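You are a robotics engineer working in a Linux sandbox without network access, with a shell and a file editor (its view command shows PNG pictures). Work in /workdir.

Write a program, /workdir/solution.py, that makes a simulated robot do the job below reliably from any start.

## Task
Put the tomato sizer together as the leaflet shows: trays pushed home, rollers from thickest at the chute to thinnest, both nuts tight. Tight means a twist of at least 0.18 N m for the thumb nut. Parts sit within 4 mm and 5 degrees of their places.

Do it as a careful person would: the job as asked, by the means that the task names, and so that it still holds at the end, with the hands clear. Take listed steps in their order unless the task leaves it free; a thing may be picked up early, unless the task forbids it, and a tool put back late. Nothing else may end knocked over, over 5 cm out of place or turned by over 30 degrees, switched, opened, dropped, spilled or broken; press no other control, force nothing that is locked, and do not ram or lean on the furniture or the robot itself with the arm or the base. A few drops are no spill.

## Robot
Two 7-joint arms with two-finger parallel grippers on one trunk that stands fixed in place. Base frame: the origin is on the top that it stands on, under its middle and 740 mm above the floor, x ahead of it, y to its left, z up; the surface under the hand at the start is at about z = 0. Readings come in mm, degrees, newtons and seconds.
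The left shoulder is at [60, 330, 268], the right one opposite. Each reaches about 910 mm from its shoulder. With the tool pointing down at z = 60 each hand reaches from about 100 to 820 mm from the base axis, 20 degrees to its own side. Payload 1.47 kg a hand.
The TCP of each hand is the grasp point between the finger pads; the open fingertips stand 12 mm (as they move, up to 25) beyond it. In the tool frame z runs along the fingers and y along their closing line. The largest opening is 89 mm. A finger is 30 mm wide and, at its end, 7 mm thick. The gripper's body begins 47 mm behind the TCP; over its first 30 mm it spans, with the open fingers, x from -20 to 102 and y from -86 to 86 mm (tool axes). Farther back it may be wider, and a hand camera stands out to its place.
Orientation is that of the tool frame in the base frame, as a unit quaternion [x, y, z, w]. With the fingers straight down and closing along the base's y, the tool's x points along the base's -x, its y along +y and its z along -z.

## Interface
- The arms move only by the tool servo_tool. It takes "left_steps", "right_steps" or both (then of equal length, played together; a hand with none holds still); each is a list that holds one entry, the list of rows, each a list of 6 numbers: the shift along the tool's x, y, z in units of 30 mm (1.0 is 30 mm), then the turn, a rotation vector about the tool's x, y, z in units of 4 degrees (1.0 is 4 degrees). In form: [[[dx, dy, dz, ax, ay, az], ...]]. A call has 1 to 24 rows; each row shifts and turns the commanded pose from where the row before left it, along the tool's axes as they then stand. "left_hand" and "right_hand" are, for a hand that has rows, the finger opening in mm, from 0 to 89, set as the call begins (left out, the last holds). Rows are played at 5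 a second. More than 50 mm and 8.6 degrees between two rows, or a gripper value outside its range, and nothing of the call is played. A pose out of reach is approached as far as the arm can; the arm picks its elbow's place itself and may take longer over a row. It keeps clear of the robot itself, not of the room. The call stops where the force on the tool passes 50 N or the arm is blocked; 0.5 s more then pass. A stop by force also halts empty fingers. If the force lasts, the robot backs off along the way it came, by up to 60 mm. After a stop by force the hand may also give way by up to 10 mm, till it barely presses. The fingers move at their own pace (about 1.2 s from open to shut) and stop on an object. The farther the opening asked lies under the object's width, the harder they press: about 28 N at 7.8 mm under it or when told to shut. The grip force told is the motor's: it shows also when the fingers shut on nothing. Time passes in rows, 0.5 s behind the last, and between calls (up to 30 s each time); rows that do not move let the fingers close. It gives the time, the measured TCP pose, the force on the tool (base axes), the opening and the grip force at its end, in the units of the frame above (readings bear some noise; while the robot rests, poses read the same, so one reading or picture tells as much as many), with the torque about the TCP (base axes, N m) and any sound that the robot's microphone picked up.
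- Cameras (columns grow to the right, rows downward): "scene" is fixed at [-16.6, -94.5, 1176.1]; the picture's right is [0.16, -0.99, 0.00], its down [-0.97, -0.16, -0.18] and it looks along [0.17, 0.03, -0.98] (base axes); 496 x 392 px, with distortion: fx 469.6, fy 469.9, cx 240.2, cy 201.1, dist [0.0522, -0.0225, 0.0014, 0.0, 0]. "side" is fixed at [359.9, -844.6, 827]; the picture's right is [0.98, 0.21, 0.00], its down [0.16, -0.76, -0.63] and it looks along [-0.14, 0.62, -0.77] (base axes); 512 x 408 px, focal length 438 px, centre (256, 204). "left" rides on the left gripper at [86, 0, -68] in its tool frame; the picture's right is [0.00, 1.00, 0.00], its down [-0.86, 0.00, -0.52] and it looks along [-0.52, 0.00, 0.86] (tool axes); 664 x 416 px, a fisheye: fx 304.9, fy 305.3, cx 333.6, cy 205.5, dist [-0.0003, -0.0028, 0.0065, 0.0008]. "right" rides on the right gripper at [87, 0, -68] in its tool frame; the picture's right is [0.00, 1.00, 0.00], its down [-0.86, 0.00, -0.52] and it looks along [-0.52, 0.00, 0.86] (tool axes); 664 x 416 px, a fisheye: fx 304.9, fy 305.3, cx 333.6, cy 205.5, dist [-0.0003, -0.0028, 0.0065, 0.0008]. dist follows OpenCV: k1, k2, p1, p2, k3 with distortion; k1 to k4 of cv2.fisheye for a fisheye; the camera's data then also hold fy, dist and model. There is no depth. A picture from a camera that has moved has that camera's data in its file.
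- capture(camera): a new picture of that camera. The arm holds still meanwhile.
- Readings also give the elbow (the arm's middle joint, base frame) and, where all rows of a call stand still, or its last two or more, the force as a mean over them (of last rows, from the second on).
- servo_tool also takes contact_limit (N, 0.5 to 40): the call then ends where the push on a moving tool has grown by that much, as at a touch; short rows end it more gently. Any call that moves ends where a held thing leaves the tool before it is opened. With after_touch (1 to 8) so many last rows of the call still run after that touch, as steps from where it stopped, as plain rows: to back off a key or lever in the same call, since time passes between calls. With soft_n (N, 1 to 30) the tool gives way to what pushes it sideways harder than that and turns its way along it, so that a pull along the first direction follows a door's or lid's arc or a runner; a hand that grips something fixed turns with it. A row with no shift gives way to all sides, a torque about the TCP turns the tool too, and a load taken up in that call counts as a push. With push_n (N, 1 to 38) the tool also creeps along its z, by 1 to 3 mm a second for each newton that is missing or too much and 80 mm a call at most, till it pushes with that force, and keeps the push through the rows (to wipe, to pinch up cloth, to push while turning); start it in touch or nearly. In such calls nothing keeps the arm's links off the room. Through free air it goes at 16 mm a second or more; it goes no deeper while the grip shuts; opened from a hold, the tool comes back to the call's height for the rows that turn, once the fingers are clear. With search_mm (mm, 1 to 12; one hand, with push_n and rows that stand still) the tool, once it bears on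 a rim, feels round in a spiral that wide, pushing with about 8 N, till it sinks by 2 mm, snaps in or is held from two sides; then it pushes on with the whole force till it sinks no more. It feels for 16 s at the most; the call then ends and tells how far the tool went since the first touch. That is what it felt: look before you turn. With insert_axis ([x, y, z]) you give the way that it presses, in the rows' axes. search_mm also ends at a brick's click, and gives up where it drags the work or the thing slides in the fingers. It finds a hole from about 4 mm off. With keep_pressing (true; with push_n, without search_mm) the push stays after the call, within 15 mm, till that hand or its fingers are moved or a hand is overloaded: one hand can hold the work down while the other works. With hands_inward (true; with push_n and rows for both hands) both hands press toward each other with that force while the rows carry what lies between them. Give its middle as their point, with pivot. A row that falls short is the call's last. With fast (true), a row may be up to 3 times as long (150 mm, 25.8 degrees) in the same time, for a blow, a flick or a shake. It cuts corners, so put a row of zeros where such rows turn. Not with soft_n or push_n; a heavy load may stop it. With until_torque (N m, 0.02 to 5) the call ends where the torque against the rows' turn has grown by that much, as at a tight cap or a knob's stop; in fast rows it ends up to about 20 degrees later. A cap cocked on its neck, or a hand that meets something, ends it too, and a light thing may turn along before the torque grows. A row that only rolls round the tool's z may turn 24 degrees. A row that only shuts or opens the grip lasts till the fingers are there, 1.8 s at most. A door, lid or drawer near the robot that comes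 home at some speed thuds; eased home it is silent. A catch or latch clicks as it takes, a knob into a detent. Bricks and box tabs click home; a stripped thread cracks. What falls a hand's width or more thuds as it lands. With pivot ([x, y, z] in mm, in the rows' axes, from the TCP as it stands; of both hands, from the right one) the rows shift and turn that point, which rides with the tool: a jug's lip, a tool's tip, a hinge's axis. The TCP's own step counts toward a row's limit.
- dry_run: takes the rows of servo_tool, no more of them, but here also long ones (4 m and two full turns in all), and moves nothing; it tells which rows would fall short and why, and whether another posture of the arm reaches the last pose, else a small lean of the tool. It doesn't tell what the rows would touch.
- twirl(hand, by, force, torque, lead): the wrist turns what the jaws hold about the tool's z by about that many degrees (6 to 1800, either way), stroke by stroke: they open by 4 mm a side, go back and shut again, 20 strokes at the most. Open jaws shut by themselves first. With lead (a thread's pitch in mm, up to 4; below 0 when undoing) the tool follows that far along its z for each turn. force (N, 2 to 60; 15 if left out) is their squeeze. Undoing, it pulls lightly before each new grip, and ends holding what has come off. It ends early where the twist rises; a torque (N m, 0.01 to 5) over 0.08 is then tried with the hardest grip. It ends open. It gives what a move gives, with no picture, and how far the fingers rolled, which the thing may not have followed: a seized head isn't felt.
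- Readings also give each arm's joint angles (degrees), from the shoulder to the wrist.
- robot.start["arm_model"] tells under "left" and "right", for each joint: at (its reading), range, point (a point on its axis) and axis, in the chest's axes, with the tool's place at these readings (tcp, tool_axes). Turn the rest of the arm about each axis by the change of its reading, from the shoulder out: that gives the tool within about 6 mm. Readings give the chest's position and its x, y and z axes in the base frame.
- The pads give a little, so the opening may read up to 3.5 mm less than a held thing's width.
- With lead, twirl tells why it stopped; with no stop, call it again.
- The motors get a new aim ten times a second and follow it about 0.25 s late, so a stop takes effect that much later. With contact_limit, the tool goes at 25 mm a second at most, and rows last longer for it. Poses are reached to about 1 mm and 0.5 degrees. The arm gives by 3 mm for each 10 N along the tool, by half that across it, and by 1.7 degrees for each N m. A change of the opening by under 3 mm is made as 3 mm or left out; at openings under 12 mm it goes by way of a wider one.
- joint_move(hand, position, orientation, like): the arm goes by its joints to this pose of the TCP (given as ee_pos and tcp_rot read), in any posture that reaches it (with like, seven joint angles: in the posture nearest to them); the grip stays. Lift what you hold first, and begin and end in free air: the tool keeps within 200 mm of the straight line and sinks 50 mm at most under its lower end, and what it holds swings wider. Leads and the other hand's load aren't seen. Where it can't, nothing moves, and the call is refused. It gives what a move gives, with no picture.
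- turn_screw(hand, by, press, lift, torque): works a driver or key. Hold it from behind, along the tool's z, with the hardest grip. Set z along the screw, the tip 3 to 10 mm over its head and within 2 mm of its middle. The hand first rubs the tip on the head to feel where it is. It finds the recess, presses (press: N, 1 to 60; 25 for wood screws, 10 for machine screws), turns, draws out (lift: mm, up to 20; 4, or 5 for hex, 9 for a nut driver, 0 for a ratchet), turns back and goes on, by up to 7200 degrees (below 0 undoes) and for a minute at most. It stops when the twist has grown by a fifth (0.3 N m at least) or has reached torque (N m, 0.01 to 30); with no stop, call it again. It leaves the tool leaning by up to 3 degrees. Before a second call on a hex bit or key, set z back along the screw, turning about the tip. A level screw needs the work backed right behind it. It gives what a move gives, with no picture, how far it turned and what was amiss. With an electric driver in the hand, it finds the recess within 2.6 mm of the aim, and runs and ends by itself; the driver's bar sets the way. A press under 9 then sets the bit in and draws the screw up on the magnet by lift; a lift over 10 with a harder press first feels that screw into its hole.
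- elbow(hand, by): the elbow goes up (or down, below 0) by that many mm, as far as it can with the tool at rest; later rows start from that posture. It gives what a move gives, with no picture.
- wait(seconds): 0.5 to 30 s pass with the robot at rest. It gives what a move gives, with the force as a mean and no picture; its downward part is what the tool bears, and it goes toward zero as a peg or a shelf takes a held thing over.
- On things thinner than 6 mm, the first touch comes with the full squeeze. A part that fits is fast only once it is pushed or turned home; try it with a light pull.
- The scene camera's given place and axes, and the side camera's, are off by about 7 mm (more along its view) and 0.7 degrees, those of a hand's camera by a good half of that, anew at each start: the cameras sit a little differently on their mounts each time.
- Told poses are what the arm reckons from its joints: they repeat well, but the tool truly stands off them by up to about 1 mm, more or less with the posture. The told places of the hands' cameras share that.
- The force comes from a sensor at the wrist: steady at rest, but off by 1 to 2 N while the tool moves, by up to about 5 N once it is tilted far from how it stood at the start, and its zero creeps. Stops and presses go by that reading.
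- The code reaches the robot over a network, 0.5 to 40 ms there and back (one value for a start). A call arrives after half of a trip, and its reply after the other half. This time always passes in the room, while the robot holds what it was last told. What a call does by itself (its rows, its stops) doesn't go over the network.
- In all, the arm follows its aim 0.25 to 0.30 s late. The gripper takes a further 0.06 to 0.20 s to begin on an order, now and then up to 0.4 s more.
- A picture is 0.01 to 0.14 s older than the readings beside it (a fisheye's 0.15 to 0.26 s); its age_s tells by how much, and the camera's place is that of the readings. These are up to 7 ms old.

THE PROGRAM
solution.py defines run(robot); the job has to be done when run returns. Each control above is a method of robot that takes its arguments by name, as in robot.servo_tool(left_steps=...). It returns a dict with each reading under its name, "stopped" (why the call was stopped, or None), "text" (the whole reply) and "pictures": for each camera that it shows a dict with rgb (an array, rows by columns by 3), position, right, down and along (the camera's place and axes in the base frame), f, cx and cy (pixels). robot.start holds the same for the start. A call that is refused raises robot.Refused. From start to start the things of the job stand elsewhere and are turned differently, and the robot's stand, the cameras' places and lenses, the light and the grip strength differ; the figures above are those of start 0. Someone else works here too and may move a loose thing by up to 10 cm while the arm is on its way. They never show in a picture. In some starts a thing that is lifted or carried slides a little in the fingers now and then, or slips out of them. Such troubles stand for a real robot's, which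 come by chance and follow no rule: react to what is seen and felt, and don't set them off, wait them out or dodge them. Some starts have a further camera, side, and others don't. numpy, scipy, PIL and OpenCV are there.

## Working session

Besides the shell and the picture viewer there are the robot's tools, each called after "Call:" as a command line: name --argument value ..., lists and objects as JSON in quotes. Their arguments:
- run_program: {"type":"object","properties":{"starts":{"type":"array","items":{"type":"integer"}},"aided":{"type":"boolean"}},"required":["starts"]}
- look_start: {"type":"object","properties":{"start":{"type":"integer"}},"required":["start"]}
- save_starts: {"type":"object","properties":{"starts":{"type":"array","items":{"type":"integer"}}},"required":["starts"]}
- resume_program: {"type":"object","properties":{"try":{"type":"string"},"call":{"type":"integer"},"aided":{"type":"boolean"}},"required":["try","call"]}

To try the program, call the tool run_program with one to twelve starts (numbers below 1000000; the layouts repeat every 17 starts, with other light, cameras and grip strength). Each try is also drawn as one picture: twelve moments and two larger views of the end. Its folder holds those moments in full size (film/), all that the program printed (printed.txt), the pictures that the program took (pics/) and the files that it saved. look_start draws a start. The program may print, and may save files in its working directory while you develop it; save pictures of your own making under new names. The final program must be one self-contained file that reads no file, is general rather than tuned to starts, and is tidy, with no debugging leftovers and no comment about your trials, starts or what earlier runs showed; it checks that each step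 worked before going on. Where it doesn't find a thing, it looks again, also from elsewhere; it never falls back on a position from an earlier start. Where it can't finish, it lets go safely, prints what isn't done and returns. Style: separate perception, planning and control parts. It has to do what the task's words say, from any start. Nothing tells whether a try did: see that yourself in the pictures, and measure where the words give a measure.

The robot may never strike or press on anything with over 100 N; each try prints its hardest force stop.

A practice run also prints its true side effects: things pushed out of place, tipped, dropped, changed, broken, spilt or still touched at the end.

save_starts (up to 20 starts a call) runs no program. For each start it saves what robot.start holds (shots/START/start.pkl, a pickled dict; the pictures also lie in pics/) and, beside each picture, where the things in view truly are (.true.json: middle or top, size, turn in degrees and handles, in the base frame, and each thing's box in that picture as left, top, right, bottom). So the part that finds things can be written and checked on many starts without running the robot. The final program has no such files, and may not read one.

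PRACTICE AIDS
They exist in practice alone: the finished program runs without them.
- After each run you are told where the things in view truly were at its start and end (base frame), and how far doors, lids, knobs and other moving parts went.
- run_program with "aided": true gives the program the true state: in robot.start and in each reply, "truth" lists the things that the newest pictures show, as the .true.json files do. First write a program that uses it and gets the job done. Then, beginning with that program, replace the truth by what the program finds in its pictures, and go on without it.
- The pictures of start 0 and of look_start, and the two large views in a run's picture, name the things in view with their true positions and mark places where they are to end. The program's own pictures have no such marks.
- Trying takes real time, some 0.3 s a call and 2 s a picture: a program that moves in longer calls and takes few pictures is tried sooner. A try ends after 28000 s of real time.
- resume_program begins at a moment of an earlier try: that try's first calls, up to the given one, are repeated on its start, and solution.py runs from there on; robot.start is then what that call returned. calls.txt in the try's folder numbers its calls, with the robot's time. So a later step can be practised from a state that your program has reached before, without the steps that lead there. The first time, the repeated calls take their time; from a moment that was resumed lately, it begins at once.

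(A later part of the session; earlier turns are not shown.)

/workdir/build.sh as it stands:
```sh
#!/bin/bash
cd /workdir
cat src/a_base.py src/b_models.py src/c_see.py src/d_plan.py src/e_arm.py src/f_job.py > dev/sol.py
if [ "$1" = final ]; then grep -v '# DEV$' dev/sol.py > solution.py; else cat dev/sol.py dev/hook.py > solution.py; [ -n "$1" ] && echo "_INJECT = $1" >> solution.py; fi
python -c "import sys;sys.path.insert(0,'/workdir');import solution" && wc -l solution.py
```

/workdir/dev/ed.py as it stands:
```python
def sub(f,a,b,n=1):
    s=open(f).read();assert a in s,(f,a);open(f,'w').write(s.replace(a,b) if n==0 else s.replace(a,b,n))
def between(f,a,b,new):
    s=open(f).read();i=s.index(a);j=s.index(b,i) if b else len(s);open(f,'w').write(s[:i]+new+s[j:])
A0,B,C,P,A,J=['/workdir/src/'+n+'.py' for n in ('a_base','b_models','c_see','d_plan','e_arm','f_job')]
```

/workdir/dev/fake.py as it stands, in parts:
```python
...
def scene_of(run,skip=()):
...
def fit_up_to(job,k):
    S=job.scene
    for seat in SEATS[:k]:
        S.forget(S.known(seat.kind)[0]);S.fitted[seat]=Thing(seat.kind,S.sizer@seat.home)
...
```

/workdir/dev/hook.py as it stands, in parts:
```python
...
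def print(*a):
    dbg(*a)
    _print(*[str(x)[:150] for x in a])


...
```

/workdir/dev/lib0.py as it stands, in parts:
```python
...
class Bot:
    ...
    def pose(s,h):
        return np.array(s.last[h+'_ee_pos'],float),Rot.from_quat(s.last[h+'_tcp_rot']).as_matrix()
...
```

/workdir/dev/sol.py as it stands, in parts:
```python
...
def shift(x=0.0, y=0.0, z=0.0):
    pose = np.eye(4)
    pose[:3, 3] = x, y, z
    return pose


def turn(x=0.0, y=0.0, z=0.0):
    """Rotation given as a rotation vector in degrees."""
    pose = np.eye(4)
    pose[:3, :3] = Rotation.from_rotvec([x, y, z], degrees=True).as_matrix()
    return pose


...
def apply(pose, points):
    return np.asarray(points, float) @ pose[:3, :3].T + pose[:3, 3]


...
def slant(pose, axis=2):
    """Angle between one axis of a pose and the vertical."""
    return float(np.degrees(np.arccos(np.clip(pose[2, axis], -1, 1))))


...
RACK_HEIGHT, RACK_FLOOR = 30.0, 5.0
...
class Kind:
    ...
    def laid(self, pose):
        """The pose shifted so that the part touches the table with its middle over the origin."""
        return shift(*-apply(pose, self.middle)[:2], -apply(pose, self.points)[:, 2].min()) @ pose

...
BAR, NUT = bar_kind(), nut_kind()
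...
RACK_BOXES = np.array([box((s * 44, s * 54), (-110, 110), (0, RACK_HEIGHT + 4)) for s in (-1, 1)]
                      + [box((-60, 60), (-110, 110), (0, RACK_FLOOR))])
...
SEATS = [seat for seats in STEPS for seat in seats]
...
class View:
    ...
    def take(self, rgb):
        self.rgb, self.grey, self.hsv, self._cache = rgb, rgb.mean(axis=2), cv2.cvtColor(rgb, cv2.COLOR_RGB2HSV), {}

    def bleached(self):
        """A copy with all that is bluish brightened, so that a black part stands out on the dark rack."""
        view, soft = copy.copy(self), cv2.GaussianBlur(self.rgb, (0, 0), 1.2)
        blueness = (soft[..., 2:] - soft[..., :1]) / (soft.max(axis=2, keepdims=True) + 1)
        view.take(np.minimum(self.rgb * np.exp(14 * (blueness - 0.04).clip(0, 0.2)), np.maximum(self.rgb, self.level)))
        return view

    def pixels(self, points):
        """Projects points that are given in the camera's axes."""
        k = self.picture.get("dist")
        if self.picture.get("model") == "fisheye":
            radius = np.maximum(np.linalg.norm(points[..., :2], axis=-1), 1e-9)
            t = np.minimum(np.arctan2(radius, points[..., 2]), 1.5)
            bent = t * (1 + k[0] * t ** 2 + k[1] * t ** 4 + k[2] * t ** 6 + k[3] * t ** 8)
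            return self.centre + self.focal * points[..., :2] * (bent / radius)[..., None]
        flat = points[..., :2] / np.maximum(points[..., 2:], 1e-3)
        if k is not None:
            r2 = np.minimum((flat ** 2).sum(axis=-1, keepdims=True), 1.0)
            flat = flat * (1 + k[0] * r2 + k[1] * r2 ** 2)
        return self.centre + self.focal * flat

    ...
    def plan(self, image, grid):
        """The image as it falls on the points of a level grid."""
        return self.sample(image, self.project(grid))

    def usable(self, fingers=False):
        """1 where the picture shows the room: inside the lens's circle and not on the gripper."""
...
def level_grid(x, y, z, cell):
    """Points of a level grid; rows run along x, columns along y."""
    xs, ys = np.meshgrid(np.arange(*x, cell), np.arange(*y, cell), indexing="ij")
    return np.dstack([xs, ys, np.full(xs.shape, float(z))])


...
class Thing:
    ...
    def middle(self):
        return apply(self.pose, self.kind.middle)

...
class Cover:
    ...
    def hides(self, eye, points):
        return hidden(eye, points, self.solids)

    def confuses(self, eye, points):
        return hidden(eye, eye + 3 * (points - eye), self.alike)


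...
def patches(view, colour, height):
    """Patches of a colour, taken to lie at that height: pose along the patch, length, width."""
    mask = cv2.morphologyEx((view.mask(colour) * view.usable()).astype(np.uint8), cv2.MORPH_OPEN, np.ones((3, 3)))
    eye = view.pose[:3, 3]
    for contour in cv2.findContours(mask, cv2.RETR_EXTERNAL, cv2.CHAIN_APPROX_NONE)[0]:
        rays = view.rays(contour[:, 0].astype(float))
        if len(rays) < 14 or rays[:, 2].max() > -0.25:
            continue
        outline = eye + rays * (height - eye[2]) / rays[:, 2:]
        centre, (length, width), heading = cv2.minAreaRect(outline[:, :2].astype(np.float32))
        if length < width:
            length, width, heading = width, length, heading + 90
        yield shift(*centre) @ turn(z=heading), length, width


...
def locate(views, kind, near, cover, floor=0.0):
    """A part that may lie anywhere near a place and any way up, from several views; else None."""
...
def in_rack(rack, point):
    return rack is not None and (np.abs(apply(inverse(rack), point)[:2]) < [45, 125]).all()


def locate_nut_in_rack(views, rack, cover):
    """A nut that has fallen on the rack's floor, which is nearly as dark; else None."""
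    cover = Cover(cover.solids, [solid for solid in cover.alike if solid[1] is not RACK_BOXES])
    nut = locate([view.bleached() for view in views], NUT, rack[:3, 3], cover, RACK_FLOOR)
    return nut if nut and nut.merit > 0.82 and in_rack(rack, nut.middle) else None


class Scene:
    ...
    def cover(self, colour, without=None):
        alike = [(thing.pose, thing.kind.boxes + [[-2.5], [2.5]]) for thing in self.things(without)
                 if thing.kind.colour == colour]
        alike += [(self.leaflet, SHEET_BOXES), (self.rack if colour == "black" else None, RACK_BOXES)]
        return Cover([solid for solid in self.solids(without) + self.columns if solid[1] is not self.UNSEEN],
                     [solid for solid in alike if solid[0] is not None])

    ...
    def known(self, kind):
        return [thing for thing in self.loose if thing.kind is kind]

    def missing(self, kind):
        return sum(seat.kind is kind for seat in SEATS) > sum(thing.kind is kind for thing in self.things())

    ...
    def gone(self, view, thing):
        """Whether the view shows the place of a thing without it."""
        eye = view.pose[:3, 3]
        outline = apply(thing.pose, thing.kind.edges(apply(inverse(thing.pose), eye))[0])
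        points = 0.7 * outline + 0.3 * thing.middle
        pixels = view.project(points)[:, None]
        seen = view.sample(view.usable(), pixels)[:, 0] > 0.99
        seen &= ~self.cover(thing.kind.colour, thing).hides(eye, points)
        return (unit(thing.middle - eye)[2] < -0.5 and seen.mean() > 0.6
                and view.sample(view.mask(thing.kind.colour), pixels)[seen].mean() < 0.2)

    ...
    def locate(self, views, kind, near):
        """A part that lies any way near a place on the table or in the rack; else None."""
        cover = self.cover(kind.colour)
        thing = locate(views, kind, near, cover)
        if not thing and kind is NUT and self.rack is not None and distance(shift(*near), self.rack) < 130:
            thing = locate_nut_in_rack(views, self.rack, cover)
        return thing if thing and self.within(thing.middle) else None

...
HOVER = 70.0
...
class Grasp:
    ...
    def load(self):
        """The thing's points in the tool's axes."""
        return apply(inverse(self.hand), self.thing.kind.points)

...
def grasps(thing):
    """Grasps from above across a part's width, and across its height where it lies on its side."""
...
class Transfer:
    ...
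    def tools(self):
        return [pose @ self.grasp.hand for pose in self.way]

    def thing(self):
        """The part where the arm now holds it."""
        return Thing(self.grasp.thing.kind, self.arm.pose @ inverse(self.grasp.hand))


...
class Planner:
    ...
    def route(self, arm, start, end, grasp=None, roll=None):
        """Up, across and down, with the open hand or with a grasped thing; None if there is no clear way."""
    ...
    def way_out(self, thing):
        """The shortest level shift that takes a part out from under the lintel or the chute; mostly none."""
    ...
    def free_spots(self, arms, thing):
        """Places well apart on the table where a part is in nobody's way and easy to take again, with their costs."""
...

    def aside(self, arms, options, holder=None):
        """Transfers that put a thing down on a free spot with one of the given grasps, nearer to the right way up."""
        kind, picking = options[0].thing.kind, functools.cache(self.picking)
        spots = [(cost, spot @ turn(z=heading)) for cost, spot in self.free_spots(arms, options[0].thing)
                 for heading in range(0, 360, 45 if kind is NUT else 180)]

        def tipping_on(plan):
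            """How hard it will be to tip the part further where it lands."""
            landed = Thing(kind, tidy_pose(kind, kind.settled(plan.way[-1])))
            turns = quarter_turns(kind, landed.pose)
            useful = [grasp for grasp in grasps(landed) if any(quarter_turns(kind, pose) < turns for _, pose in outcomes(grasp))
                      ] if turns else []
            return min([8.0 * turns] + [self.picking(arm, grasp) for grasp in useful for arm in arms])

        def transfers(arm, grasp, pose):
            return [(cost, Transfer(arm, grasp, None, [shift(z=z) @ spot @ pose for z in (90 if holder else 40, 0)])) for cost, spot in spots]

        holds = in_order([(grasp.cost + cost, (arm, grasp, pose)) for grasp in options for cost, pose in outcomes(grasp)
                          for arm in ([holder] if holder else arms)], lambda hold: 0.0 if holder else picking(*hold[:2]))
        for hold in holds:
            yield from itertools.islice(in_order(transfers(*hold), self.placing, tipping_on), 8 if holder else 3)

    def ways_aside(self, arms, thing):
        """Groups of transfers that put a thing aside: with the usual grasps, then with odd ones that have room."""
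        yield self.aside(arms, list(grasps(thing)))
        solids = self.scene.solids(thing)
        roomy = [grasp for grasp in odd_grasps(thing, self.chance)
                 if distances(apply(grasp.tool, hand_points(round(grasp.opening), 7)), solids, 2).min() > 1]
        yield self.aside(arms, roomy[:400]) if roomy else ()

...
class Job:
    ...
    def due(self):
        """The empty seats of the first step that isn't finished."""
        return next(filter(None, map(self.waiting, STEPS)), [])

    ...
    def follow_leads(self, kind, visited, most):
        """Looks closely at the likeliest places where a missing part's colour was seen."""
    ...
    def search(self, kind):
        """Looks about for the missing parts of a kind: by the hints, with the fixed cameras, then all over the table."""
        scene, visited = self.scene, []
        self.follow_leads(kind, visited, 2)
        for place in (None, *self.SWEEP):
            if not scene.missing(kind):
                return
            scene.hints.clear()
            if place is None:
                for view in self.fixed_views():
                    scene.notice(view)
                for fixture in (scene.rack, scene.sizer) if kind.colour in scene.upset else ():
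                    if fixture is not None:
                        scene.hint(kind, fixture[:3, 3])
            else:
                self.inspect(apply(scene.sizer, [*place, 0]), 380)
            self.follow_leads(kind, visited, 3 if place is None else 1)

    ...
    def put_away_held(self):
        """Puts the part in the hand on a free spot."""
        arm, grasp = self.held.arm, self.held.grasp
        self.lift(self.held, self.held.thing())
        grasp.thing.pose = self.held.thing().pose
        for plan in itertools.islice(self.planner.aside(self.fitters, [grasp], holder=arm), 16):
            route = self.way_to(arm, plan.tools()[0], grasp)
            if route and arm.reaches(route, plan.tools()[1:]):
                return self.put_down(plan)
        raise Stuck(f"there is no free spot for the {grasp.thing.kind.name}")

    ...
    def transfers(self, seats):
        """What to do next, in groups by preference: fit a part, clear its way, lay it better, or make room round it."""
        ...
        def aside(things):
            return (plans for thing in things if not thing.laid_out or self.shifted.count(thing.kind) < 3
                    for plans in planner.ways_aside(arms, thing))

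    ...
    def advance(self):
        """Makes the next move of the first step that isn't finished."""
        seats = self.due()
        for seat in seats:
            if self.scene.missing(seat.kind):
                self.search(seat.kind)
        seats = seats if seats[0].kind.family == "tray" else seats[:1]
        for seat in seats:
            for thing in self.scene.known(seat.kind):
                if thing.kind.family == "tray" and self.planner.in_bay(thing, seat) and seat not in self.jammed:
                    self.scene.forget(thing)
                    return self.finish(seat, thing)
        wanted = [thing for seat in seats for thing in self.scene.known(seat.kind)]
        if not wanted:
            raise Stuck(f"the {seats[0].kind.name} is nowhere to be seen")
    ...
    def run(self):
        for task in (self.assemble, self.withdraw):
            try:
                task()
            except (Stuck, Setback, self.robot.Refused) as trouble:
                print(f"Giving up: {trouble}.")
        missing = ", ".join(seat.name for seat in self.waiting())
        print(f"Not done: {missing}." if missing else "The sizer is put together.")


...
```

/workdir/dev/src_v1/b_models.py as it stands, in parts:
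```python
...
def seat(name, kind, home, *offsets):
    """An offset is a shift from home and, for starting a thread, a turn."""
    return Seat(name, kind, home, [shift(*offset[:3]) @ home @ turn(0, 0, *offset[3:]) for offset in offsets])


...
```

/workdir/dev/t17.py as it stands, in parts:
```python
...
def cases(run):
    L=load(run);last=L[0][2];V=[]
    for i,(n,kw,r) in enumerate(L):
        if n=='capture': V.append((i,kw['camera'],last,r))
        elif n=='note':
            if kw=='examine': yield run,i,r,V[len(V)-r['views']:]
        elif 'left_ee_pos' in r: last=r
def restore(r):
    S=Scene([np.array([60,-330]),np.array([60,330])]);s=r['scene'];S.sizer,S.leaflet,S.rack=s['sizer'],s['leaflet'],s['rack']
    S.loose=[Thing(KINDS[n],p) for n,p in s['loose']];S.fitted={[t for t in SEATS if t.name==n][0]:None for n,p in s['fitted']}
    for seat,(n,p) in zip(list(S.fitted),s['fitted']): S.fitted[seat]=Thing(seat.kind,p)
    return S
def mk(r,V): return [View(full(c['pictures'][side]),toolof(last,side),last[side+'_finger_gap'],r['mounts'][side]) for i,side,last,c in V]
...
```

View /workdir/v/m1.png

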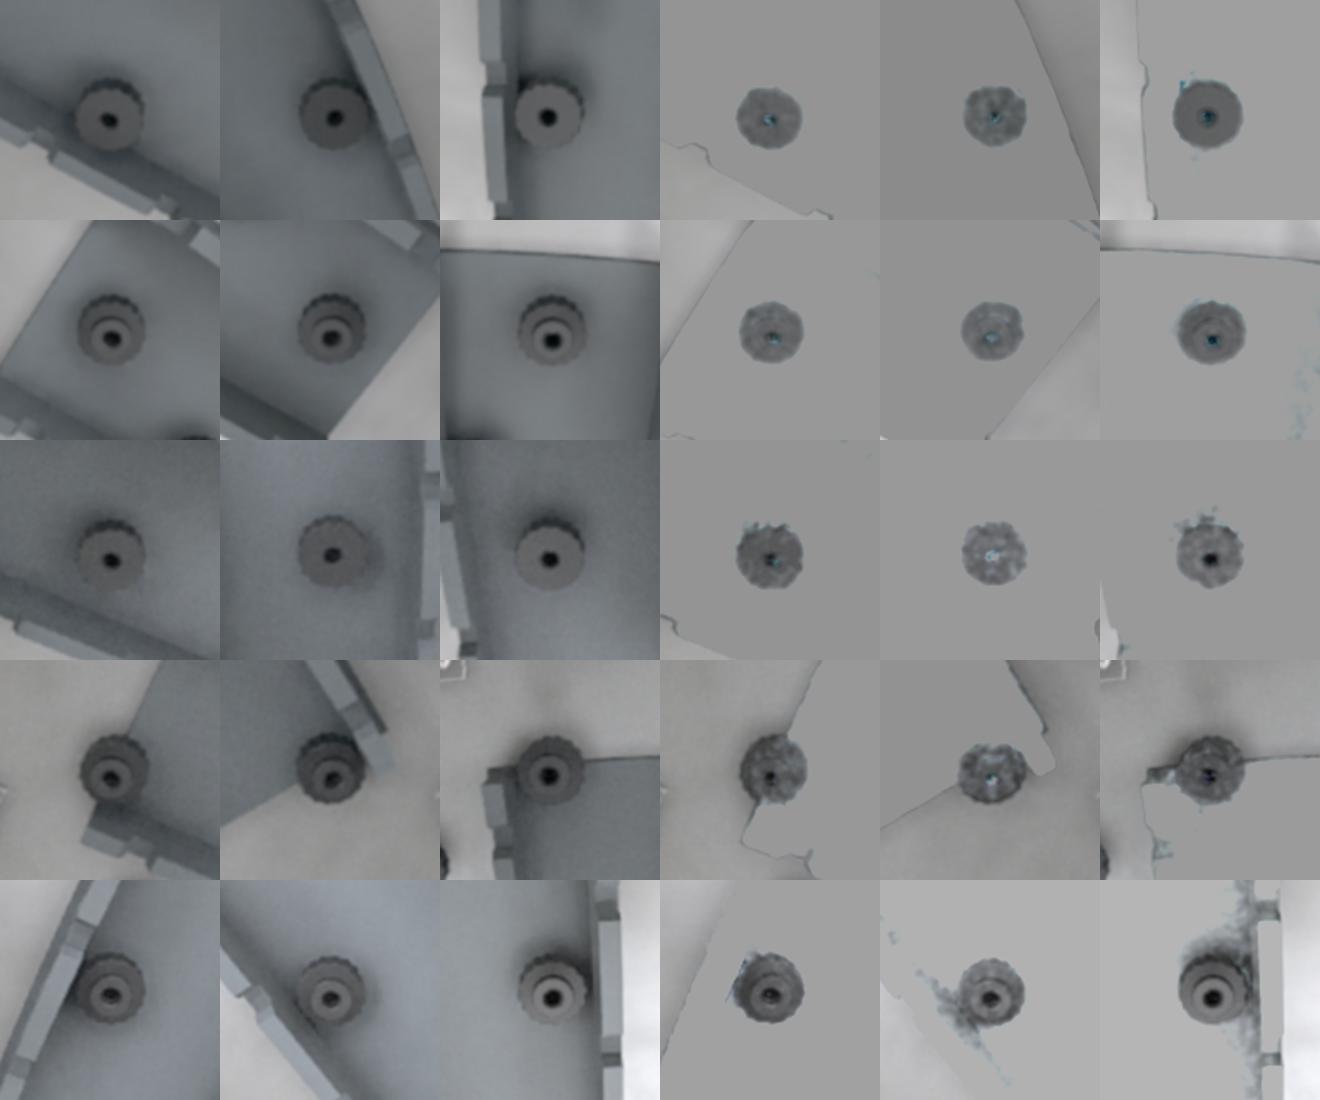

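```bash
cd /workdir/dev && cat > t34.py <<'EOF'
# collects the examines that look at the rack, with the true nuts in it
from t17 import *
out=[]
for r in sorted(glob.glob('/workdir/runs/032_*'))+['030_start12','030_start3','029_start3','029_start8','028_start0']:
    run=r.split('/')[-1];seen=[]
    for _,i,n,V in cases(run):
        rack=n['scene']['rack']
        if n['kind']!='thumb nut' or len(V)<2 or rack is None or np.linalg.norm(rack[:2,3]-n['target'][:2])>110: continue
        T={tuple(np.round(t['centre'])):(np.array(t['centre'],float),t['tilt']) for v in V for t in v[3].get('truth') or [] if 'nut' in t['name'] and in_rack(rack,np.array(t['centre'],float))}
        key=(tuple(sorted(T)),tuple(np.round(n['target'][:2]/30)))
        if key in seen: continue
        seen.append(key);out.append((run,i,n,V,list(T.values())))
pickle.dump(out,open('/tmp/rack.pkl','wb'));print(len(out),sum(bool(o[4]) for o in out))
EOF
python t34.py; cat > t35.py <<'EOF'
from t17 import *
import copy
P=[float(a) for a in sys.argv[1:]]
def bleach(v,rack):
    tint=cv2.GaussianBlur(v.rgb[...,2]-v.rgb[...,0],(0,0),P[1])
    floor=apply(rack,level_grid((-35,36),(-100,101),RACK_FLOOR,5).reshape(-1,3)).reshape(15,-1,3)
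    usual=max(3,np.median(v.plan(tint,floor)[v.plan(v.usable(),floor)>.99]))
    w=copy.copy(v);w.take(np.minimum(v.rgb+(P[2]*v.level*(tint/usual-P[0]).clip(0,1))[...,None],np.maximum(v.rgb,v.level)).astype(np.float32));return w
def two(c):
    run,i,r,V,T=c;sol.dbg=lambda *a:None
    S=restore(r);views=[bleach(v,S.rack) for v in mk(r,V)];cover=S.cover('black');cover.alike=[a for a in cover.alike if a[1] is not RACK_BOXES]
    t=locate(views,NUT,S.rack[:3,3],cover,5.)
    if t and not in_rack(S.rack,t.middle): t=None
    e=t and T and min(T,key=lambda x:np.linalg.norm(x[0]-t.middle))
    return f"{run[4:]} {i} truth {[round(x[1]) for x in T]} -> "+(f"err {np.linalg.norm(e[0]-t.middle):.1f} tilt {slant(t.pose):.0f}/{e[1]:.0f}" if e else 'PHANTOM' if t else '-')+(f" sup {t.support:.2f} merit {t.merit:.2f}" if t else '')
if __name__=='__main__':
    for o in mp.Pool(2).imap(two,pickle.load(open('/tmp/rack.pkl','rb'))): print(o)
EOF
time python t35.py 0.42 1.2 1.2
```

```text
41 33
start12 302 truth [180] -> err 0.8 tilt 180/180 sup 0.75 merit 1.07
start12 370 truth [] -> PHANTOM sup 0.84 merit 1.11
start12 654 truth [] -> PHANTOM sup 0.79 merit 1.04
start12 902 truth [0] -> err 0.6 tilt 0/0 sup 0.81 merit 1.07
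start12 1037 truth [0] -> -
start13 331 truth [42] -> err 0.8 tilt 43/42 sup 0.77 merit 1.02
start13 525 truth [42] -> err 5.7 tilt 90/42 sup 0.53 merit 0.68
start13 617 truth [42] -> err 0.7 tilt 43/42 sup 0.75 merit 0.97
start13 827 truth [42, 90] -> err 0.7 tilt 42/42 sup 0.79 merit 1.06
start13 842 truth [42, 90] -> err 1.3 tilt 43/42 sup 0.81 merit 1.00
start5 326 truth [0] -> err 1.1 tilt 0/0 sup 0.86 merit 1.05
start5 377 truth [0] -> err 1.3 tilt 0/0 sup 0.71 merit 0.90
start5 401 truth [0] -> err 1.8 tilt 0/0 sup 0.76 merit 0.96
start5 857 truth [0] -> -
start5 924 truth [0, 0] -> err 1.0 tilt 0/0 sup 0.84 merit 1.03
start5 939 truth [0, 0] -> err 1.3 tilt 0/0 sup 0.91 merit 1.10
start5 1262 truth [0, 0] -> err 0.8 tilt 0/0 sup 0.91 merit 1.12
start5 1448 truth [0, 0] -> err 1.9 tilt 0/0 sup 0.90 merit 1.12
start5 1555 truth [0] -> err 0.6 tilt 0/0 sup 0.83 merit 1.05
start5 1746 truth [0] -> err 0.7 tilt 0/0 sup 0.83 merit 1.01
start5 1928 truth [0] -> err 0.9 tilt 0/0 sup 0.76 merit 0.96
start7 400 truth [180] -> err 0.7 tilt 180/180 sup 0.88 merit 1.19
start7 467 truth [] -> PHANTOM sup 0.89 merit 1.12
start7 482 truth [] -> PHANTOM sup 0.75 merit 0.99
start7 944 truth [0] -> err 0.9 tilt 0/0 sup 0.84 merit 1.10
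start7 1158 truth [0] -> err 0.9 tilt 0/0 sup 0.93 merit 1.12
start7 1211 truth [0] -> err 0.8 tilt 0/0 sup 0.91 merit 1.12
start7 1952 truth [0] -> err 1.1 tilt 0/0 sup 0.73 merit 0.97
start9 350 truth [0] -> err 0.8 tilt 0/0 sup 0.83 merit 1.20
start9 677 truth [0] -> err 0.7 tilt 0/0 sup 0.90 merit 1.18
start9 911 truth [0, 180] -> err 1.0 tilt 0/0 sup 0.87 merit 1.19
start9 1200 truth [0, 180] -> err 0.7 tilt 0/0 sup 0.88 merit 1.13
start9 1214 truth [0, 180] -> err 0.8 tilt 0/0 sup 0.84 merit 1.18
start12 712 truth [180] -> -
start12 1063 truth [180] -> err 0.6 tilt 180/180 sup 0.61 merit 0.91
start12 1151 truth [180] -> -
start12 1432 truth [180] -> -
start3 824 truth [] -> -
start3 1093 truth [] -> -
start8 452 truth [] -> -
start0 1118 truth [] -> PHANTOM sup 0.57 merit 0.66
real	1m29.041s
user	2m52.779s
sys	0m1.784s
```

```bash
cd /workdir/dev && cat >> t35.py <<'EOF'
EOF
for p in "0.3 1.2 1.2" "0.35 0.8 1.5" "0.33 1.2 0.8"; do echo "== $p"; python t35.py $p > /tmp/o.txt; awk '/merit/{m=$NF} {if ($0~/err/ && m>0.82) {split($0,a,"err "); e=a[2]+0; if (e<3) ok++; else bad++} else if ($0~/PHANTOM/ && m>0.82) ph++; else if ($0!~/truth \[\]/) miss++} END{print "ok",ok,"bad",bad+0,"miss",miss+0,"unlisted",ph+0}' /tmp/o.txt; tail -8 /tmp/o.txt | head -4; grep "start9 1214\|start12 1037\|start5 857" /tmp/o.txt; done
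```

```text
== 0.3 1.2 1.2
ok 27 bad 0 miss 6 unlisted 4
start12 712 truth [180] -> -
start12 1063 truth [180] -> err 0.7 tilt 180/180 sup 0.82 merit 1.12
start12 1151 truth [180] -> -
start12 1432 truth [180] -> -
start12 1037 truth [0] -> err 0.7 tilt 0/0 sup 0.79 merit 1.09
start5 857 truth [0] -> -
start9 1214 truth [0, 180] -> err 1.1 tilt 0/0 sup 0.88 merit 1.09
== 0.35 0.8 1.5
ok 25 bad 1 miss 7 unlisted 3
start12 712 truth [180] -> err 20.8 tilt 81/180 sup 0.52 merit 0.58
start12 1063 truth [180] -> err 0.7 tilt 180/180 sup 0.70 merit 0.99
start12 1151 truth [180] -> -
start12 1432 truth [180] -> -
start12 1037 truth [0] -> err 0.7 tilt 0/0 sup 0.74 merit 1.05
start5 857 truth [0] -> -
start9 1214 truth [0, 180] -> err 1.2 tilt 0/0 sup 0.86 merit 1.08
== 0.33 1.2 0.8
ok 29 bad 0 miss 4 unlisted 4
start12 712 truth [180] -> -
start12 1063 truth [180] -> err 0.6 tilt 180/180 sup 0.72 merit 1.02
start12 1151 truth [180] -> -
start12 1432 truth [180] -> -
start12 1037 truth [0] -> -
start5 857 truth [0] -> err 1.5 tilt 0/0 sup 0.74 merit 0.91
start9 1214 truth [0, 180] -> err 0.8 tilt 0/0 sup 0.80 merit 1.16
```

```bash
cd /workdir/dev && cat > e23.py <<'EOF'
from ed import *
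between(C,'    def bleached(self):','    def pixels(self','''    def bleached(self, ground):
        """A copy in which all that is as bluish as a dark ground (a grid of points) is brightened."""
        view, tint = copy.copy(self), cv2.GaussianBlur(self.rgb[..., 2] - self.rgb[..., 0], (0, 0), 1.2)
        usual = max(3.0, float(np.median(self.plan(tint, ground))))
        lift = 0.8 * self.level * (tint / usual - 0.33).clip(0, 1)
        view.take(np.minimum(self.rgb + lift[..., None], np.maximum(self.rgb, self.level)))
        return view

''')
sub(C,'''    nut = locate([view.bleached() for view in views], NUT''','''    ground = apply(rack, level_grid((-35, 36), (-100, 101), RACK_FLOOR, 5))
    nut = locate([view.bleached(ground) for view in views], NUT''')
sub(J,'''        """Looks about for the missing parts of a kind: by the hints, with the fixed cameras, then all over the table."""
        scene, visited = self.scene, []
        self.follow_leads(kind, visited, 2)
        for place in (None, *self.SWEEP):
            if not scene.missing(kind):
                return
''','''        """Looks for the missing parts of a kind by the hints, then with the fixed cameras.

        While there is none to go on with, it looks all over the table.
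        """
        scene, visited = self.scene, []
        self.follow_leads(kind, visited, 2)
        for place in (None, *self.SWEEP):
            if not scene.missing(kind) or place and scene.known(kind):
                return
''')
sub(J,'''        for seat in seats:
            if self.scene.missing(seat.kind):
                self.search(seat.kind)
''','''        for kind in dict.fromkeys(seat.kind for seat in seats):
            if self.scene.missing(kind):
                self.search(kind)
''')
EOF
python e23.py && cd .. && ./build.sh && cd dev && cat > t36.py <<'EOF'
from t17 import *
def two(c):
    run,i,r,V,T=c;sol.dbg=lambda *a:None
    S=restore(r);t=locate_nut_in_rack(mk(r,V),S.rack,S.cover('black'))
    e=t and T and min(T,key=lambda x:np.linalg.norm(x[0]-t.middle))
    return 'ok' if e and np.linalg.norm(e[0]-t.middle)<3 and abs(slant(t.pose)-e[1])<10 else 'bad' if e else f'unlisted {run} {t.middle.round()}' if t else 'miss' if T else 'empty'
if __name__=='__main__':
    print(collections.Counter(mp.Pool(2).imap(two,pickle.load(open('/tmp/rack.pkl','rb')))))
EOF
python t36.py; grep -h "TRUTH\|  locate.*\] 0 5.0" ../runs/032_start12/dbg.txt | cut -c1-150 | head; sed -n '188,204p;241,246p;280,291p' ../runs/032_start13/dbg.txt | cut -c1-200
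```

```text
2409 solution.py
Counter({'ok': 28, 'miss': 5, 'empty': 4, 'unlisted 032_start12 [236. -95.  14.]': 2, 'unlisted 032_start7 [257. 251.  14.]': 1, 'unlisted 032_start7 [256. 251.  13.]': 1})
  TRUTH thumb nut [([12, 246, 9], 0), ([-202, 413, 14], 180)] #288
  TRUTH thumb nut [] #356
  locate thumb nut 3 182 [238.5 -94.5  15.5] [235.8 -94.9  13.5] 0 5.0 0.63 0.72 1.0 [1.0, 1.0, 1.0] [(1.0, 179), (1.0, 0), (0.79, 180), (0.54, 90)] #
  locate thumb nut 3 103 [240.5 -94.8  13.6] [235.9 -94.6  13.5] 0 5.0 0.72 0.67 1.0 [1.0, 1.0, 1.0] [(1.07, 0), (1.06, 0), (0.79, 180), (0.71, 134)] 
  locate thumb nut 3 168 [236.  -96.1  16.1] [235.7 -94.6  13.5] 0 5.0 0.58 0.72 1.0 [1.0, 1.0, 1.0] [(0.95, 0), (0.93, 0), (0.74, 140), (0.72, 173)] 
  locate thumb nut 3 41 [241.6 -94.   10.9] [236.1 -94.5  13.5] 0 5.0 0.69 0.82 1.0 [1.0, 1.0, 1.0] [(1.1, 0), (1.09, 0), (0.74, 90), (0.63, 90)] #103
  try left back thumb nut [ 265.  -58.   29. -161.    0.   -0.] [ 550.  -45.  136. -225.    0.   -0.] 45.0 True True #1035
PLAN back thumb nut left 1865.7 #1036
  refit thumb nut [-0.   0.2 -0.   0.   0.   0. ] 0.98 1.0 #1038
  hold [-0.7 -0.   0.2 -0.   0.  -0. ] 0.9 1.0 #1043
  hold [ 0.  -0.  -0.1 -0.   0.  -0. ] 0.69 1.0 #1049
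  nut touch 5.9 [-0.2  0.2  0.2] [-0.5  0.1] #1052
  nut start 5.4 5.4 [-0.5  0.6  0.3] stopped in row 3 (left hand): touch #1054
  twirl [-1.2  0.4  4.5] 1000.0 None #1056
  twirl [-1.   0.2  2.3] 1890.0 None #1057
  twirl [-0.6  0.7  1.3] 2023.0 the twist at the wrist rose to the torque asked for #1058
  confirm back thumb nut [-0.3 -0.4  0.5 -0.2  0.1 -0. ] 0.7 1.0 1.0 #1063
  try left aside thumb nut [ 579.  -61.   33. -298.    5.   56.] [ 227.  -37.   73. -127.    5.   56.] 45.0 True False #1064
  try left aside thumb nut [ 579.  -61.   33. -298.    5.   56.] [ 235.  -41.   73. -311.    5.   56.] 45.0 True False #1065
  try left aside thumb nut [ 579.  -61.   33. -298.    5.   56.] [ 797.  -68.   73. -158.    5.   56.] 45.0 False False #1065
Trying again: no hand can take the thumb nut. #1065
  review front keeper bar [-0.7 -0.5  0.4 -1.5 -0.1 -0. ] 1.0 0.99 1.0 #1085
  review red tray [-0.3  0.5 -0.6  1.3  0.4 -0.2] 1.0 0.77 1.0 #1085
  locate thumb nut 3 172 [361.5 309.6  16.5] [359.9 309.9  16.9] 43 5.1 0.86 0.4 1.0 [1.0, 1.0, 1.0] [(1.02, 43), (0.7, 90), (0.65, 160), (0.62, 90)] #1305
  try left aside thumb nut [ 307.   -3.   44. -286.  -14.   -0.] [ 460.    5.   70. -266.   -0.   42.] 36.0 True True #1306
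PLAN aside left 2524.2 #1308
  refit thumb nut [0. 0. 0. 0. 0. 0.] 0.0 0.0 #1310
Trying again: the thumb nut isn't where it was. #1311
lead thumb nut [359.9 309.9   0. ] #1314
  locate thumb nut 3 158 [360.8 309.9  14.7] [359.7 310.2  16.4] 44 4.6 0.91 0.33 1.0 [1.0, 1.0, 1.0] [(1.04, 44), (0.71, 158), (0.66, 90), (0.58, 90)] #1586
  try left aside thumb nut [ 311.   -3.   41. -121.   26.   -0.] [461.   5.  71. -85.   0. -36.] 36.0 True True #1587
PLAN aside left 2929.7 #1588
  refit thumb nut [0. 0. 0. 0. 0. 0.] 0.0 0.0 #1590
Trying again: the part slipped out of the left hand. #1597
  LOST at [119.6 423.3  62.3] from [-39.6 359.4  10.1] #1597
  TRUTH thumb nut [([119, 439, 9], 0), ([52, 0, 99], 0)] #1603
lead thumb nut [518.4 385.    0. ] #1603
  locate thumb nut 3 255 [519.3 384.   12.7] [518.3 384.2   8.5] 0 0.0 1.0 0.8 1.0 [1.0, 1.0, 1.0] [(1.4, 0), (1.39, 0), (0.92, 180)] #1618
  try left front thumb nut [ 462.    7.   29. -114.    0.   -0.] [ 481.  -53.  136. -233.    0.   -0.] 45.0 True True #1619
PLAN front thumb nut left 2981.3 #1620
  refit thumb nut [-0.2  0.1 -0.   0.   0.   0. ] 1.0 1.0 #1622
```

```bash
cd /workdir/dev && cat > e24.py <<'EOF'
from ed import *
sub(C,'''        eye = view.pose[:3, 3]
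        outline = apply(thing.pose''','''        eye, cover = view.pose[:3, 3], self.cover(thing.kind.colour, thing)
        outline = apply(thing.pose''')
sub(C,'''        seen &= ~self.cover(thing.kind.colour, thing).hides(eye, points)
''','''        seen &= ~cover.hides(eye, points) & ~cover.confuses(eye, points)
''')
EOF
python e24.py && cd .. && ./build.sh '{"rack":2,"seed":1}'
```

```text
2410 solution.py
```

Call:
run_program --starts '[7,9,5,16]' --aided true

```text
start 7: the program ran to its end; ended at 1368 s after 573 calls; force stops 0; side effects: none; picture: runs/033_start7/film.png
truly, at the start (base frame, mm): catch tray middle [314.0, -376.0, 17.0], turned -103.0 degrees; catch tray middle [227.0, -510.0, 17.0], turned -79.0 degrees; catch tray middle [159.0, -193.0, 17.0], turned 152.0 degrees; thickest roller middle [243.0, 218.0, 30.0], turned -86.0 degrees; thick roller middle [235.0, 334.0, 30.0], turned -86.0 degrees; thin roller middle [247.0, 160.0, 30.0], turned -86.0 degrees; thinnest roller middle [239.0, 276.0, 30.0], turned -86.0 degrees; keeper bar middle [419.0, -382.0, 6.0], turned -94.0 degrees; keeper bar middle [513.0, -385.0, 6.0], turned -71.0 degrees; thumb nut middle [342.0, 186.0, 9.0], turned 83.0 degrees; thumb nut middle [366.0, 336.0, 9.0], turned 87.0 degrees; leaflet middle [603.0, -33.0, 133.0], turned -87.0 degrees; roller rack middle [242.0, 246.0, 17.0], turned -86.0 degrees
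truly, at the end (base frame, mm): catch tray middle [377.0, 3.0, 21.0], turned -90.0 degrees; catch tray middle [377.0, -54.0, 21.0], turned -90.0 degrees; catch tray middle [377.0, -114.0, 21.0], turned -90.0 degrees; thickest roller middle [400.0, 29.0, 70.0], turned -90.0 degrees; thick roller middle [400.0, -27.0, 70.0], turned -90.0 degrees; thin roller middle [400.0, -83.0, 70.0], turned -90.0 degrees; thinnest roller middle [400.0, -140.0, 70.0], turned 90.0 degrees; keeper bar middle [452.0, -55.0, 84.0], turned -90.0 degrees; keeper bar middle [348.0, -55.0, 84.0], turned 90.0 degrees; thumb nut middle [452.0, -55.0, 99.0], turned 2.0 degrees; thumb nut middle [348.0, -55.0, 99.0], turned -56.0 degrees; guide roller middle [265.0, 490.0, 25.0], turned -90.0 degrees; retaining cap middle [345.0, 490.0, 8.0], turned -90.0 degrees; plate stand middle [425.0, 525.0, 8.0], turned -90.0 degrees
Trying again: the part slipped out of the right hand.
Trying again: the part slipped out of the left hand.
Trying again: the part slipped out of the right hand.
Trying again: dropped into the rack on purpose.
Trying again: dropped into the rack on purpose.
The sizer is put together.

start 9: the program ran to its end; ended at 1403 s after 648 calls; force stops 0; side effects: none; picture: runs/033_start9/film.png
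truly, at the start (base frame, mm): catch tray middle [312.0, -436.0, 17.0], turned -118.0 degrees; catch tray middle [310.0, -572.0, 17.0], turned -103.0 degrees; catch tray middle [238.0, -189.0, 17.0], turned 29.0 degrees; thickest roller middle [206.0, 121.0, 30.0], turned -94.0 degrees; thick roller middle [213.0, 237.0, 30.0], turned -94.0 degrees; thin roller middle [203.0, 63.0, 30.0], turned -94.0 degrees; thinnest roller middle [210.0, 179.0, 30.0], turned -94.0 degrees; keeper bar middle [424.0, -502.0, 6.0], turned -92.0 degrees; keeper bar middle [567.0, -514.0, 6.0], turned -137.0 degrees; thumb nut middle [390.0, 139.0, 9.0], turned -124.0 degrees; thumb nut middle [439.0, 211.0, 9.0], turned 127.0 degrees; leaflet middle [629.0, -155.0, 133.0], turned -90.0 degrees; roller rack middle [208.0, 149.0, 17.0], turned -94.0 degrees
truly, at the end (base frame, mm): catch tray middle [377.0, -97.0, 21.0], turned -91.0 degrees; catch tray middle [377.0, -155.0, 21.0], turned -90.0 degrees; catch tray middle [377.0, -213.0, 21.0], turned -90.0 degrees; thickest roller middle [400.0, -71.0, 70.0], turned -90.0 degrees; thick roller middle [400.0, -127.0, 70.0], turned -90.0 degrees; thin roller middle [399.0, -184.0, 70.0], turned -90.0 degrees; thinnest roller middle [399.0, -239.0, 70.0], turned 90.0 degrees; keeper bar middle [348.0, -155.0, 84.0], turned 90.0 degrees; keeper bar middle [452.0, -156.0, 84.0], turned -90.0 degrees; thumb nut middle [348.0, -155.0, 99.0], turned 114.0 degrees; thumb nut middle [452.0, -155.0, 99.0], turned -95.0 degrees; guide roller middle [265.0, 460.0, 25.0], turned -90.0 degrees; guide roller middle [265.0, 390.0, 25.0], turned -90.0 degrees; retaining cap middle [345.0, 460.0, 8.0], turned -90.0 degrees
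Trying again: the part slipped out of the left hand.
Trying again: the part slipped out of the right hand.
Trying again: dropped into the rack on purpose.
Trying again: the part slipped out of the left hand.
The sizer is put together.

start 5: the program ran to its end; ended at 1264 s after 507 calls; force stops 0; side effects: none; picture: runs/033_start5/film.png
truly, at the start (base frame, mm): catch tray middle [198.0, -286.0, 17.0], turned -112.0 degrees; catch tray middle [400.0, -244.0, 17.0], turned -117.0 degrees; catch tray middle [171.0, -119.0, 17.0], turned 143.0 degrees; thickest roller middle [281.0, 317.0, 30.0], turned -65.0 degrees; thick roller middle [231.0, 422.0, 30.0], turned -65.0 degrees; thin roller middle [305.0, 264.0, 30.0], turned -65.0 degrees; thinnest roller middle [256.0, 369.0, 30.0], turned -65.0 degrees; keeper bar middle [338.0, -413.0, 6.0], turned -11.0 degrees; keeper bar middle [524.0, -348.0, 6.0], turned -93.0 degrees; thumb nut middle [531.0, 285.0, 9.0], turned -97.0 degrees; thumb nut middle [457.0, 387.0, 9.0], turned -148.0 degrees; roller rack middle [269.0, 342.0, 17.0], turned -65.0 degrees; leaflet middle [606.0, 23.0, 133.0], turned -90.0 degrees; retaining cap middle [345.0, 590.0, 8.0], turned -90.0 degrees; guide roller middle [265.0, 590.0, 25.0], turned -90.0 degrees; peel plate middle [425.0, 625.0, 36.0], turned -90.0 degrees
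truly, at the end (base frame, mm): catch tray middle [377.0, 104.0, 21.0], turned -90.0 degrees; catch tray middle [377.0, 45.0, 21.0], turned -90.0 degrees; catch tray middle [377.0, -13.0, 21.0], turned -90.0 degrees; thickest roller middle [401.0, 129.0, 70.0], turned -90.0 degrees; thick roller middle [400.0, 73.0, 70.0], turned -90.0 degrees; thin roller middle [400.0, 17.0, 70.0], turned -90.0 degrees; thinnest roller middle [400.0, -39.0, 70.0], turned -90.0 degrees; keeper bar middle [349.0, 46.0, 84.0], turned 90.0 degrees; keeper bar middle [452.0, 45.0, 84.0], turned -90.0 degrees; thumb nut middle [348.0, 45.0, 99.0], turned 122.0 degrees; thumb nut middle [452.0, 45.0, 99.0], turned 68.0 degrees; guide roller middle [265.0, 660.0, 25.0], turned -90.0 degrees; guide roller middle [265.0, 590.0, 25.0], turned -90.0 degrees; retaining cap middle [345.0, 660.0, 8.0], turned -90.0 degrees; retaining cap middle [345.0, 590.0, 8.0], turned -90.0 degrees; peel plate middle [425.0, 625.0, 36.0], turned -90.0 degrees
Trying again: dropped into the rack on purpose.
Trying again: dropped into the rack on purpose.
Trying again: the left arm didn't get through: it fell short.
The sizer is put together.

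start 16: the program ran to its end; ended at 1262 s after 508 calls; force stops 0; side effects: none; picture: runs/033_start16/film.png
truly, at the start (base frame, mm): catch tray middle [207.0, -370.0, 17.0], turned -71.0 degrees; catch tray middle [104.0, -479.0, 17.0], turned -103.0 degrees; catch tray middle [130.0, -179.0, 17.0], turned -152.0 degrees; thickest roller middle [232.0, 206.0, 30.0], turned -120.0 degrees; thick roller middle [291.0, 306.0, 30.0], turned -120.0 degrees; thin roller middle [203.0, 156.0, 30.0], turned -120.0 degrees; thinnest roller middle [262.0, 256.0, 30.0], turned -120.0 degrees; keeper bar middle [337.0, -446.0, 6.0], turned -90.0 degrees; keeper bar middle [466.0, -488.0, 6.0], turned 36.0 degrees; thumb nut middle [387.0, 122.0, 9.0], turned 12.0 degrees; thumb nut middle [558.0, 194.0, 9.0], turned -98.0 degrees; leaflet middle [567.0, -126.0, 133.0], turned -89.0 degrees; roller rack middle [247.0, 231.0, 17.0], turned -120.0 degrees
truly, at the end (base frame, mm): catch tray middle [327.0, -47.0, 21.0], turned -90.0 degrees; catch tray middle [327.0, -105.0, 21.0], turned -90.0 degrees; catch tray middle [327.0, -163.0, 21.0], turned -90.0 degrees; thickest roller middle [350.0, -22.0, 70.0], turned -90.0 degrees; thick roller middle [350.0, -77.0, 70.0], turned -90.0 degrees; thin roller middle [350.0, -133.0, 70.0], turned -90.0 degrees; thinnest roller middle [351.0, -190.0, 70.0], turned -90.0 degrees; keeper bar middle [299.0, -105.0, 84.0], turned 90.0 degrees; keeper bar middle [403.0, -104.0, 84.0], turned 90.0 degrees; thumb nut middle [402.0, -105.0, 99.0], turned -154.0 degrees; thumb nut middle [298.0, -105.0, 99.0], turned 167.0 degrees; guide roller middle [215.0, 510.0, 25.0], turned -90.0 degrees;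 guide roller middle [215.0, 440.0, 25.0], turned -90.0 degrees; retaining cap middle [295.0, 510.0, 8.0], turned -90.0 degrees; retaining cap middle [295.0, 440.0, 8.0], turned -90.0 degrees; peel plate middle [375.0, 475.0, 36.0], turned -90.0 degrees
Trying again: dropped into the rack on purpose.
Trying again: dropped into the rack on purpose.
The sizer is put together.
```

```bash
cd /workdir/dev && cat > e25.py <<'EOF'
from ed import *
sub(P,'''    def aside(self, arms, options, holder=None):
        """Transfers that put a thing down on a free spot with one of the given grasps, nearer to the right way up."""
        kind, picking = options[0].thing.kind, functools.cache(self.picking)
        spots = [(cost, spot @ turn(z=heading)) for cost, spot in self.free_spots(arms, options[0].thing)
''','''    def aside(self, arms, thing, options, holder=None):
        """Transfers that put a thing down on a free spot with one of the given grasps, nearer to the right way up."""
        kind, picking = thing.kind, functools.cache(self.picking)
        spots = [(cost, spot @ turn(z=heading)) for cost, spot in self.free_spots(arms, thing)
''')
sub(P,'yield self.aside(arms, list(grasps(thing)))','yield self.aside(arms, thing, grasps(thing))')
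sub(P,'yield self.aside(arms, roomy[:400]) if roomy else ()','yield self.aside(arms, thing, roomy[:400])')
sub(J,'self.planner.aside(self.fitters, [grasp], holder=arm)','self.planner.aside(self.fitters, grasp.thing, [grasp], holder=arm)')
sub(J,'''            except (Stuck, Setback, self.robot.Refused) as trouble:
                print(f"Giving up: {trouble}.")''','''            except Exception as trouble:
                _tb.print_exc(limit=-3 * (not isinstance(trouble, (Stuck, Setback))), file=_sys.stdout)  # DEV
                print(f"Giving up: {trouble}.")''')
EOF
python e25.py && cd .. && ./build.sh && cd dev && cat > t37.py <<'EOF'
# fuzz: a part at any place and any way up; the planner must not crash
from fake import *
import multiprocessing as mp, traceback
def one(seed):
    sol.dbg=lambda *a:None
    g=np.random.default_rng(seed);job=scene_of(['030_start1','030_start3','030_start6','030_start8','030_start12','030_start14'][seed%6]);S=job.scene
    try:
        k=int(g.integers(0,11));fit_up_to(job,k)
    except Exception: return seed,'skip'
    T=S.known(SEATS[k].kind)
    if not T: return seed,'skip'
    t=T[0];R=np.eye(4);R[:3,:3]=Rotation.random(random_state=seed).as_matrix()
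    t.pose=S.sizer@shift(g.uniform(-250,150),g.uniform(-350,350),g.choice([0,5,30,80]))@t.kind.laid(R)
    t0=time.time()
    try:
        n=0
        for plans in job.transfers(job.due() if k<3 else job.due()[:1]):
            p=next(iter(plans),None);n+=1
            if p:
                job.planner.route(p.arm,shift(z=HOVER)@job.planner.way_out(p.grasp.thing)@p.grasp.tool,p.tools()[0],p.grasp);return seed,f'plan {time.time()-t0:.0f}s'
        return seed,f'none {time.time()-t0:.0f}s'
    except Exception: return seed,traceback.format_exc(limit=-2)
if __name__=='__main__':
    R=list(mp.Pool(2).imap(one,range(70)))
    print(collections.Counter(r.split()[0] for _,r in R),max(int(r.split()[1][:-1]) for _,r in R if r[:4] in('plan','none')))
    for s,r in R:
        if r.startswith('Trace'): print(s,r)
EOF
timeout 570 python t37.py
```

```text
2410 solution.pymultiprocessing.pool.RemoteTraceback: 
"""
Traceback (most recent call last):
  File "/workdir/dev/t37.py", line 6, in one
    g=np.random.default_rng(seed);job=scene_of(['030_start1','030_start3','030_start6','030_start8','030_start12','030_start14'][seed%6]);S=job.scene
                                      ~~~~~~~~^^^^^^^^^^^^^^^^^^^^^^^^^^^^^^^^^^^^^^^^^^^^^^^^^^^^^^^^^^^^^^^^^^^^^^^^^^^^^^^^^^^^^^^^^^^
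  File "/workdir/dev/fake.py", line 10, in scene_of
    F=[r['sizer'] for n,kw,r in L if n=='note' and 'sizer' in r][0];S.sizer=F
      ~~~~~~~~~~~~~~~~~~~~~~~~~~~~~~~~~~~~~~~~~~~~~~~~~~~~~~~~~~^^^
IndexError: list index out of range
"""

The above exception was the direct cause of the following exception:

Traceback (most recent call last):
  File "/workdir/dev/t37.py", line 24, in <module>
    R=list(mp.Pool(2).imap(one,range(70)))
IndexError: list index out of range
```

```bash
cd /workdir/dev && sed -i "s/\['030_start1','030_start3','030_start6','030_start8','030_start12','030_start14'\]/['033_start7','033_start9','033_start5','033_start16','032_start12','032_start13']/" t37.py && timeout 570 python t37.py 2>&1 | tail -30
```

```text
Counter({'plan': 60, 'none': 10}) 124
```

```bash
cd /workdir && ./build.sh '{"count":{"nut":2,"roller":2,"bar":1,"tray":1},"span":[0.03,0.6],"p":0.65,"seed":11}'
```

```text
2411 solution.py
```

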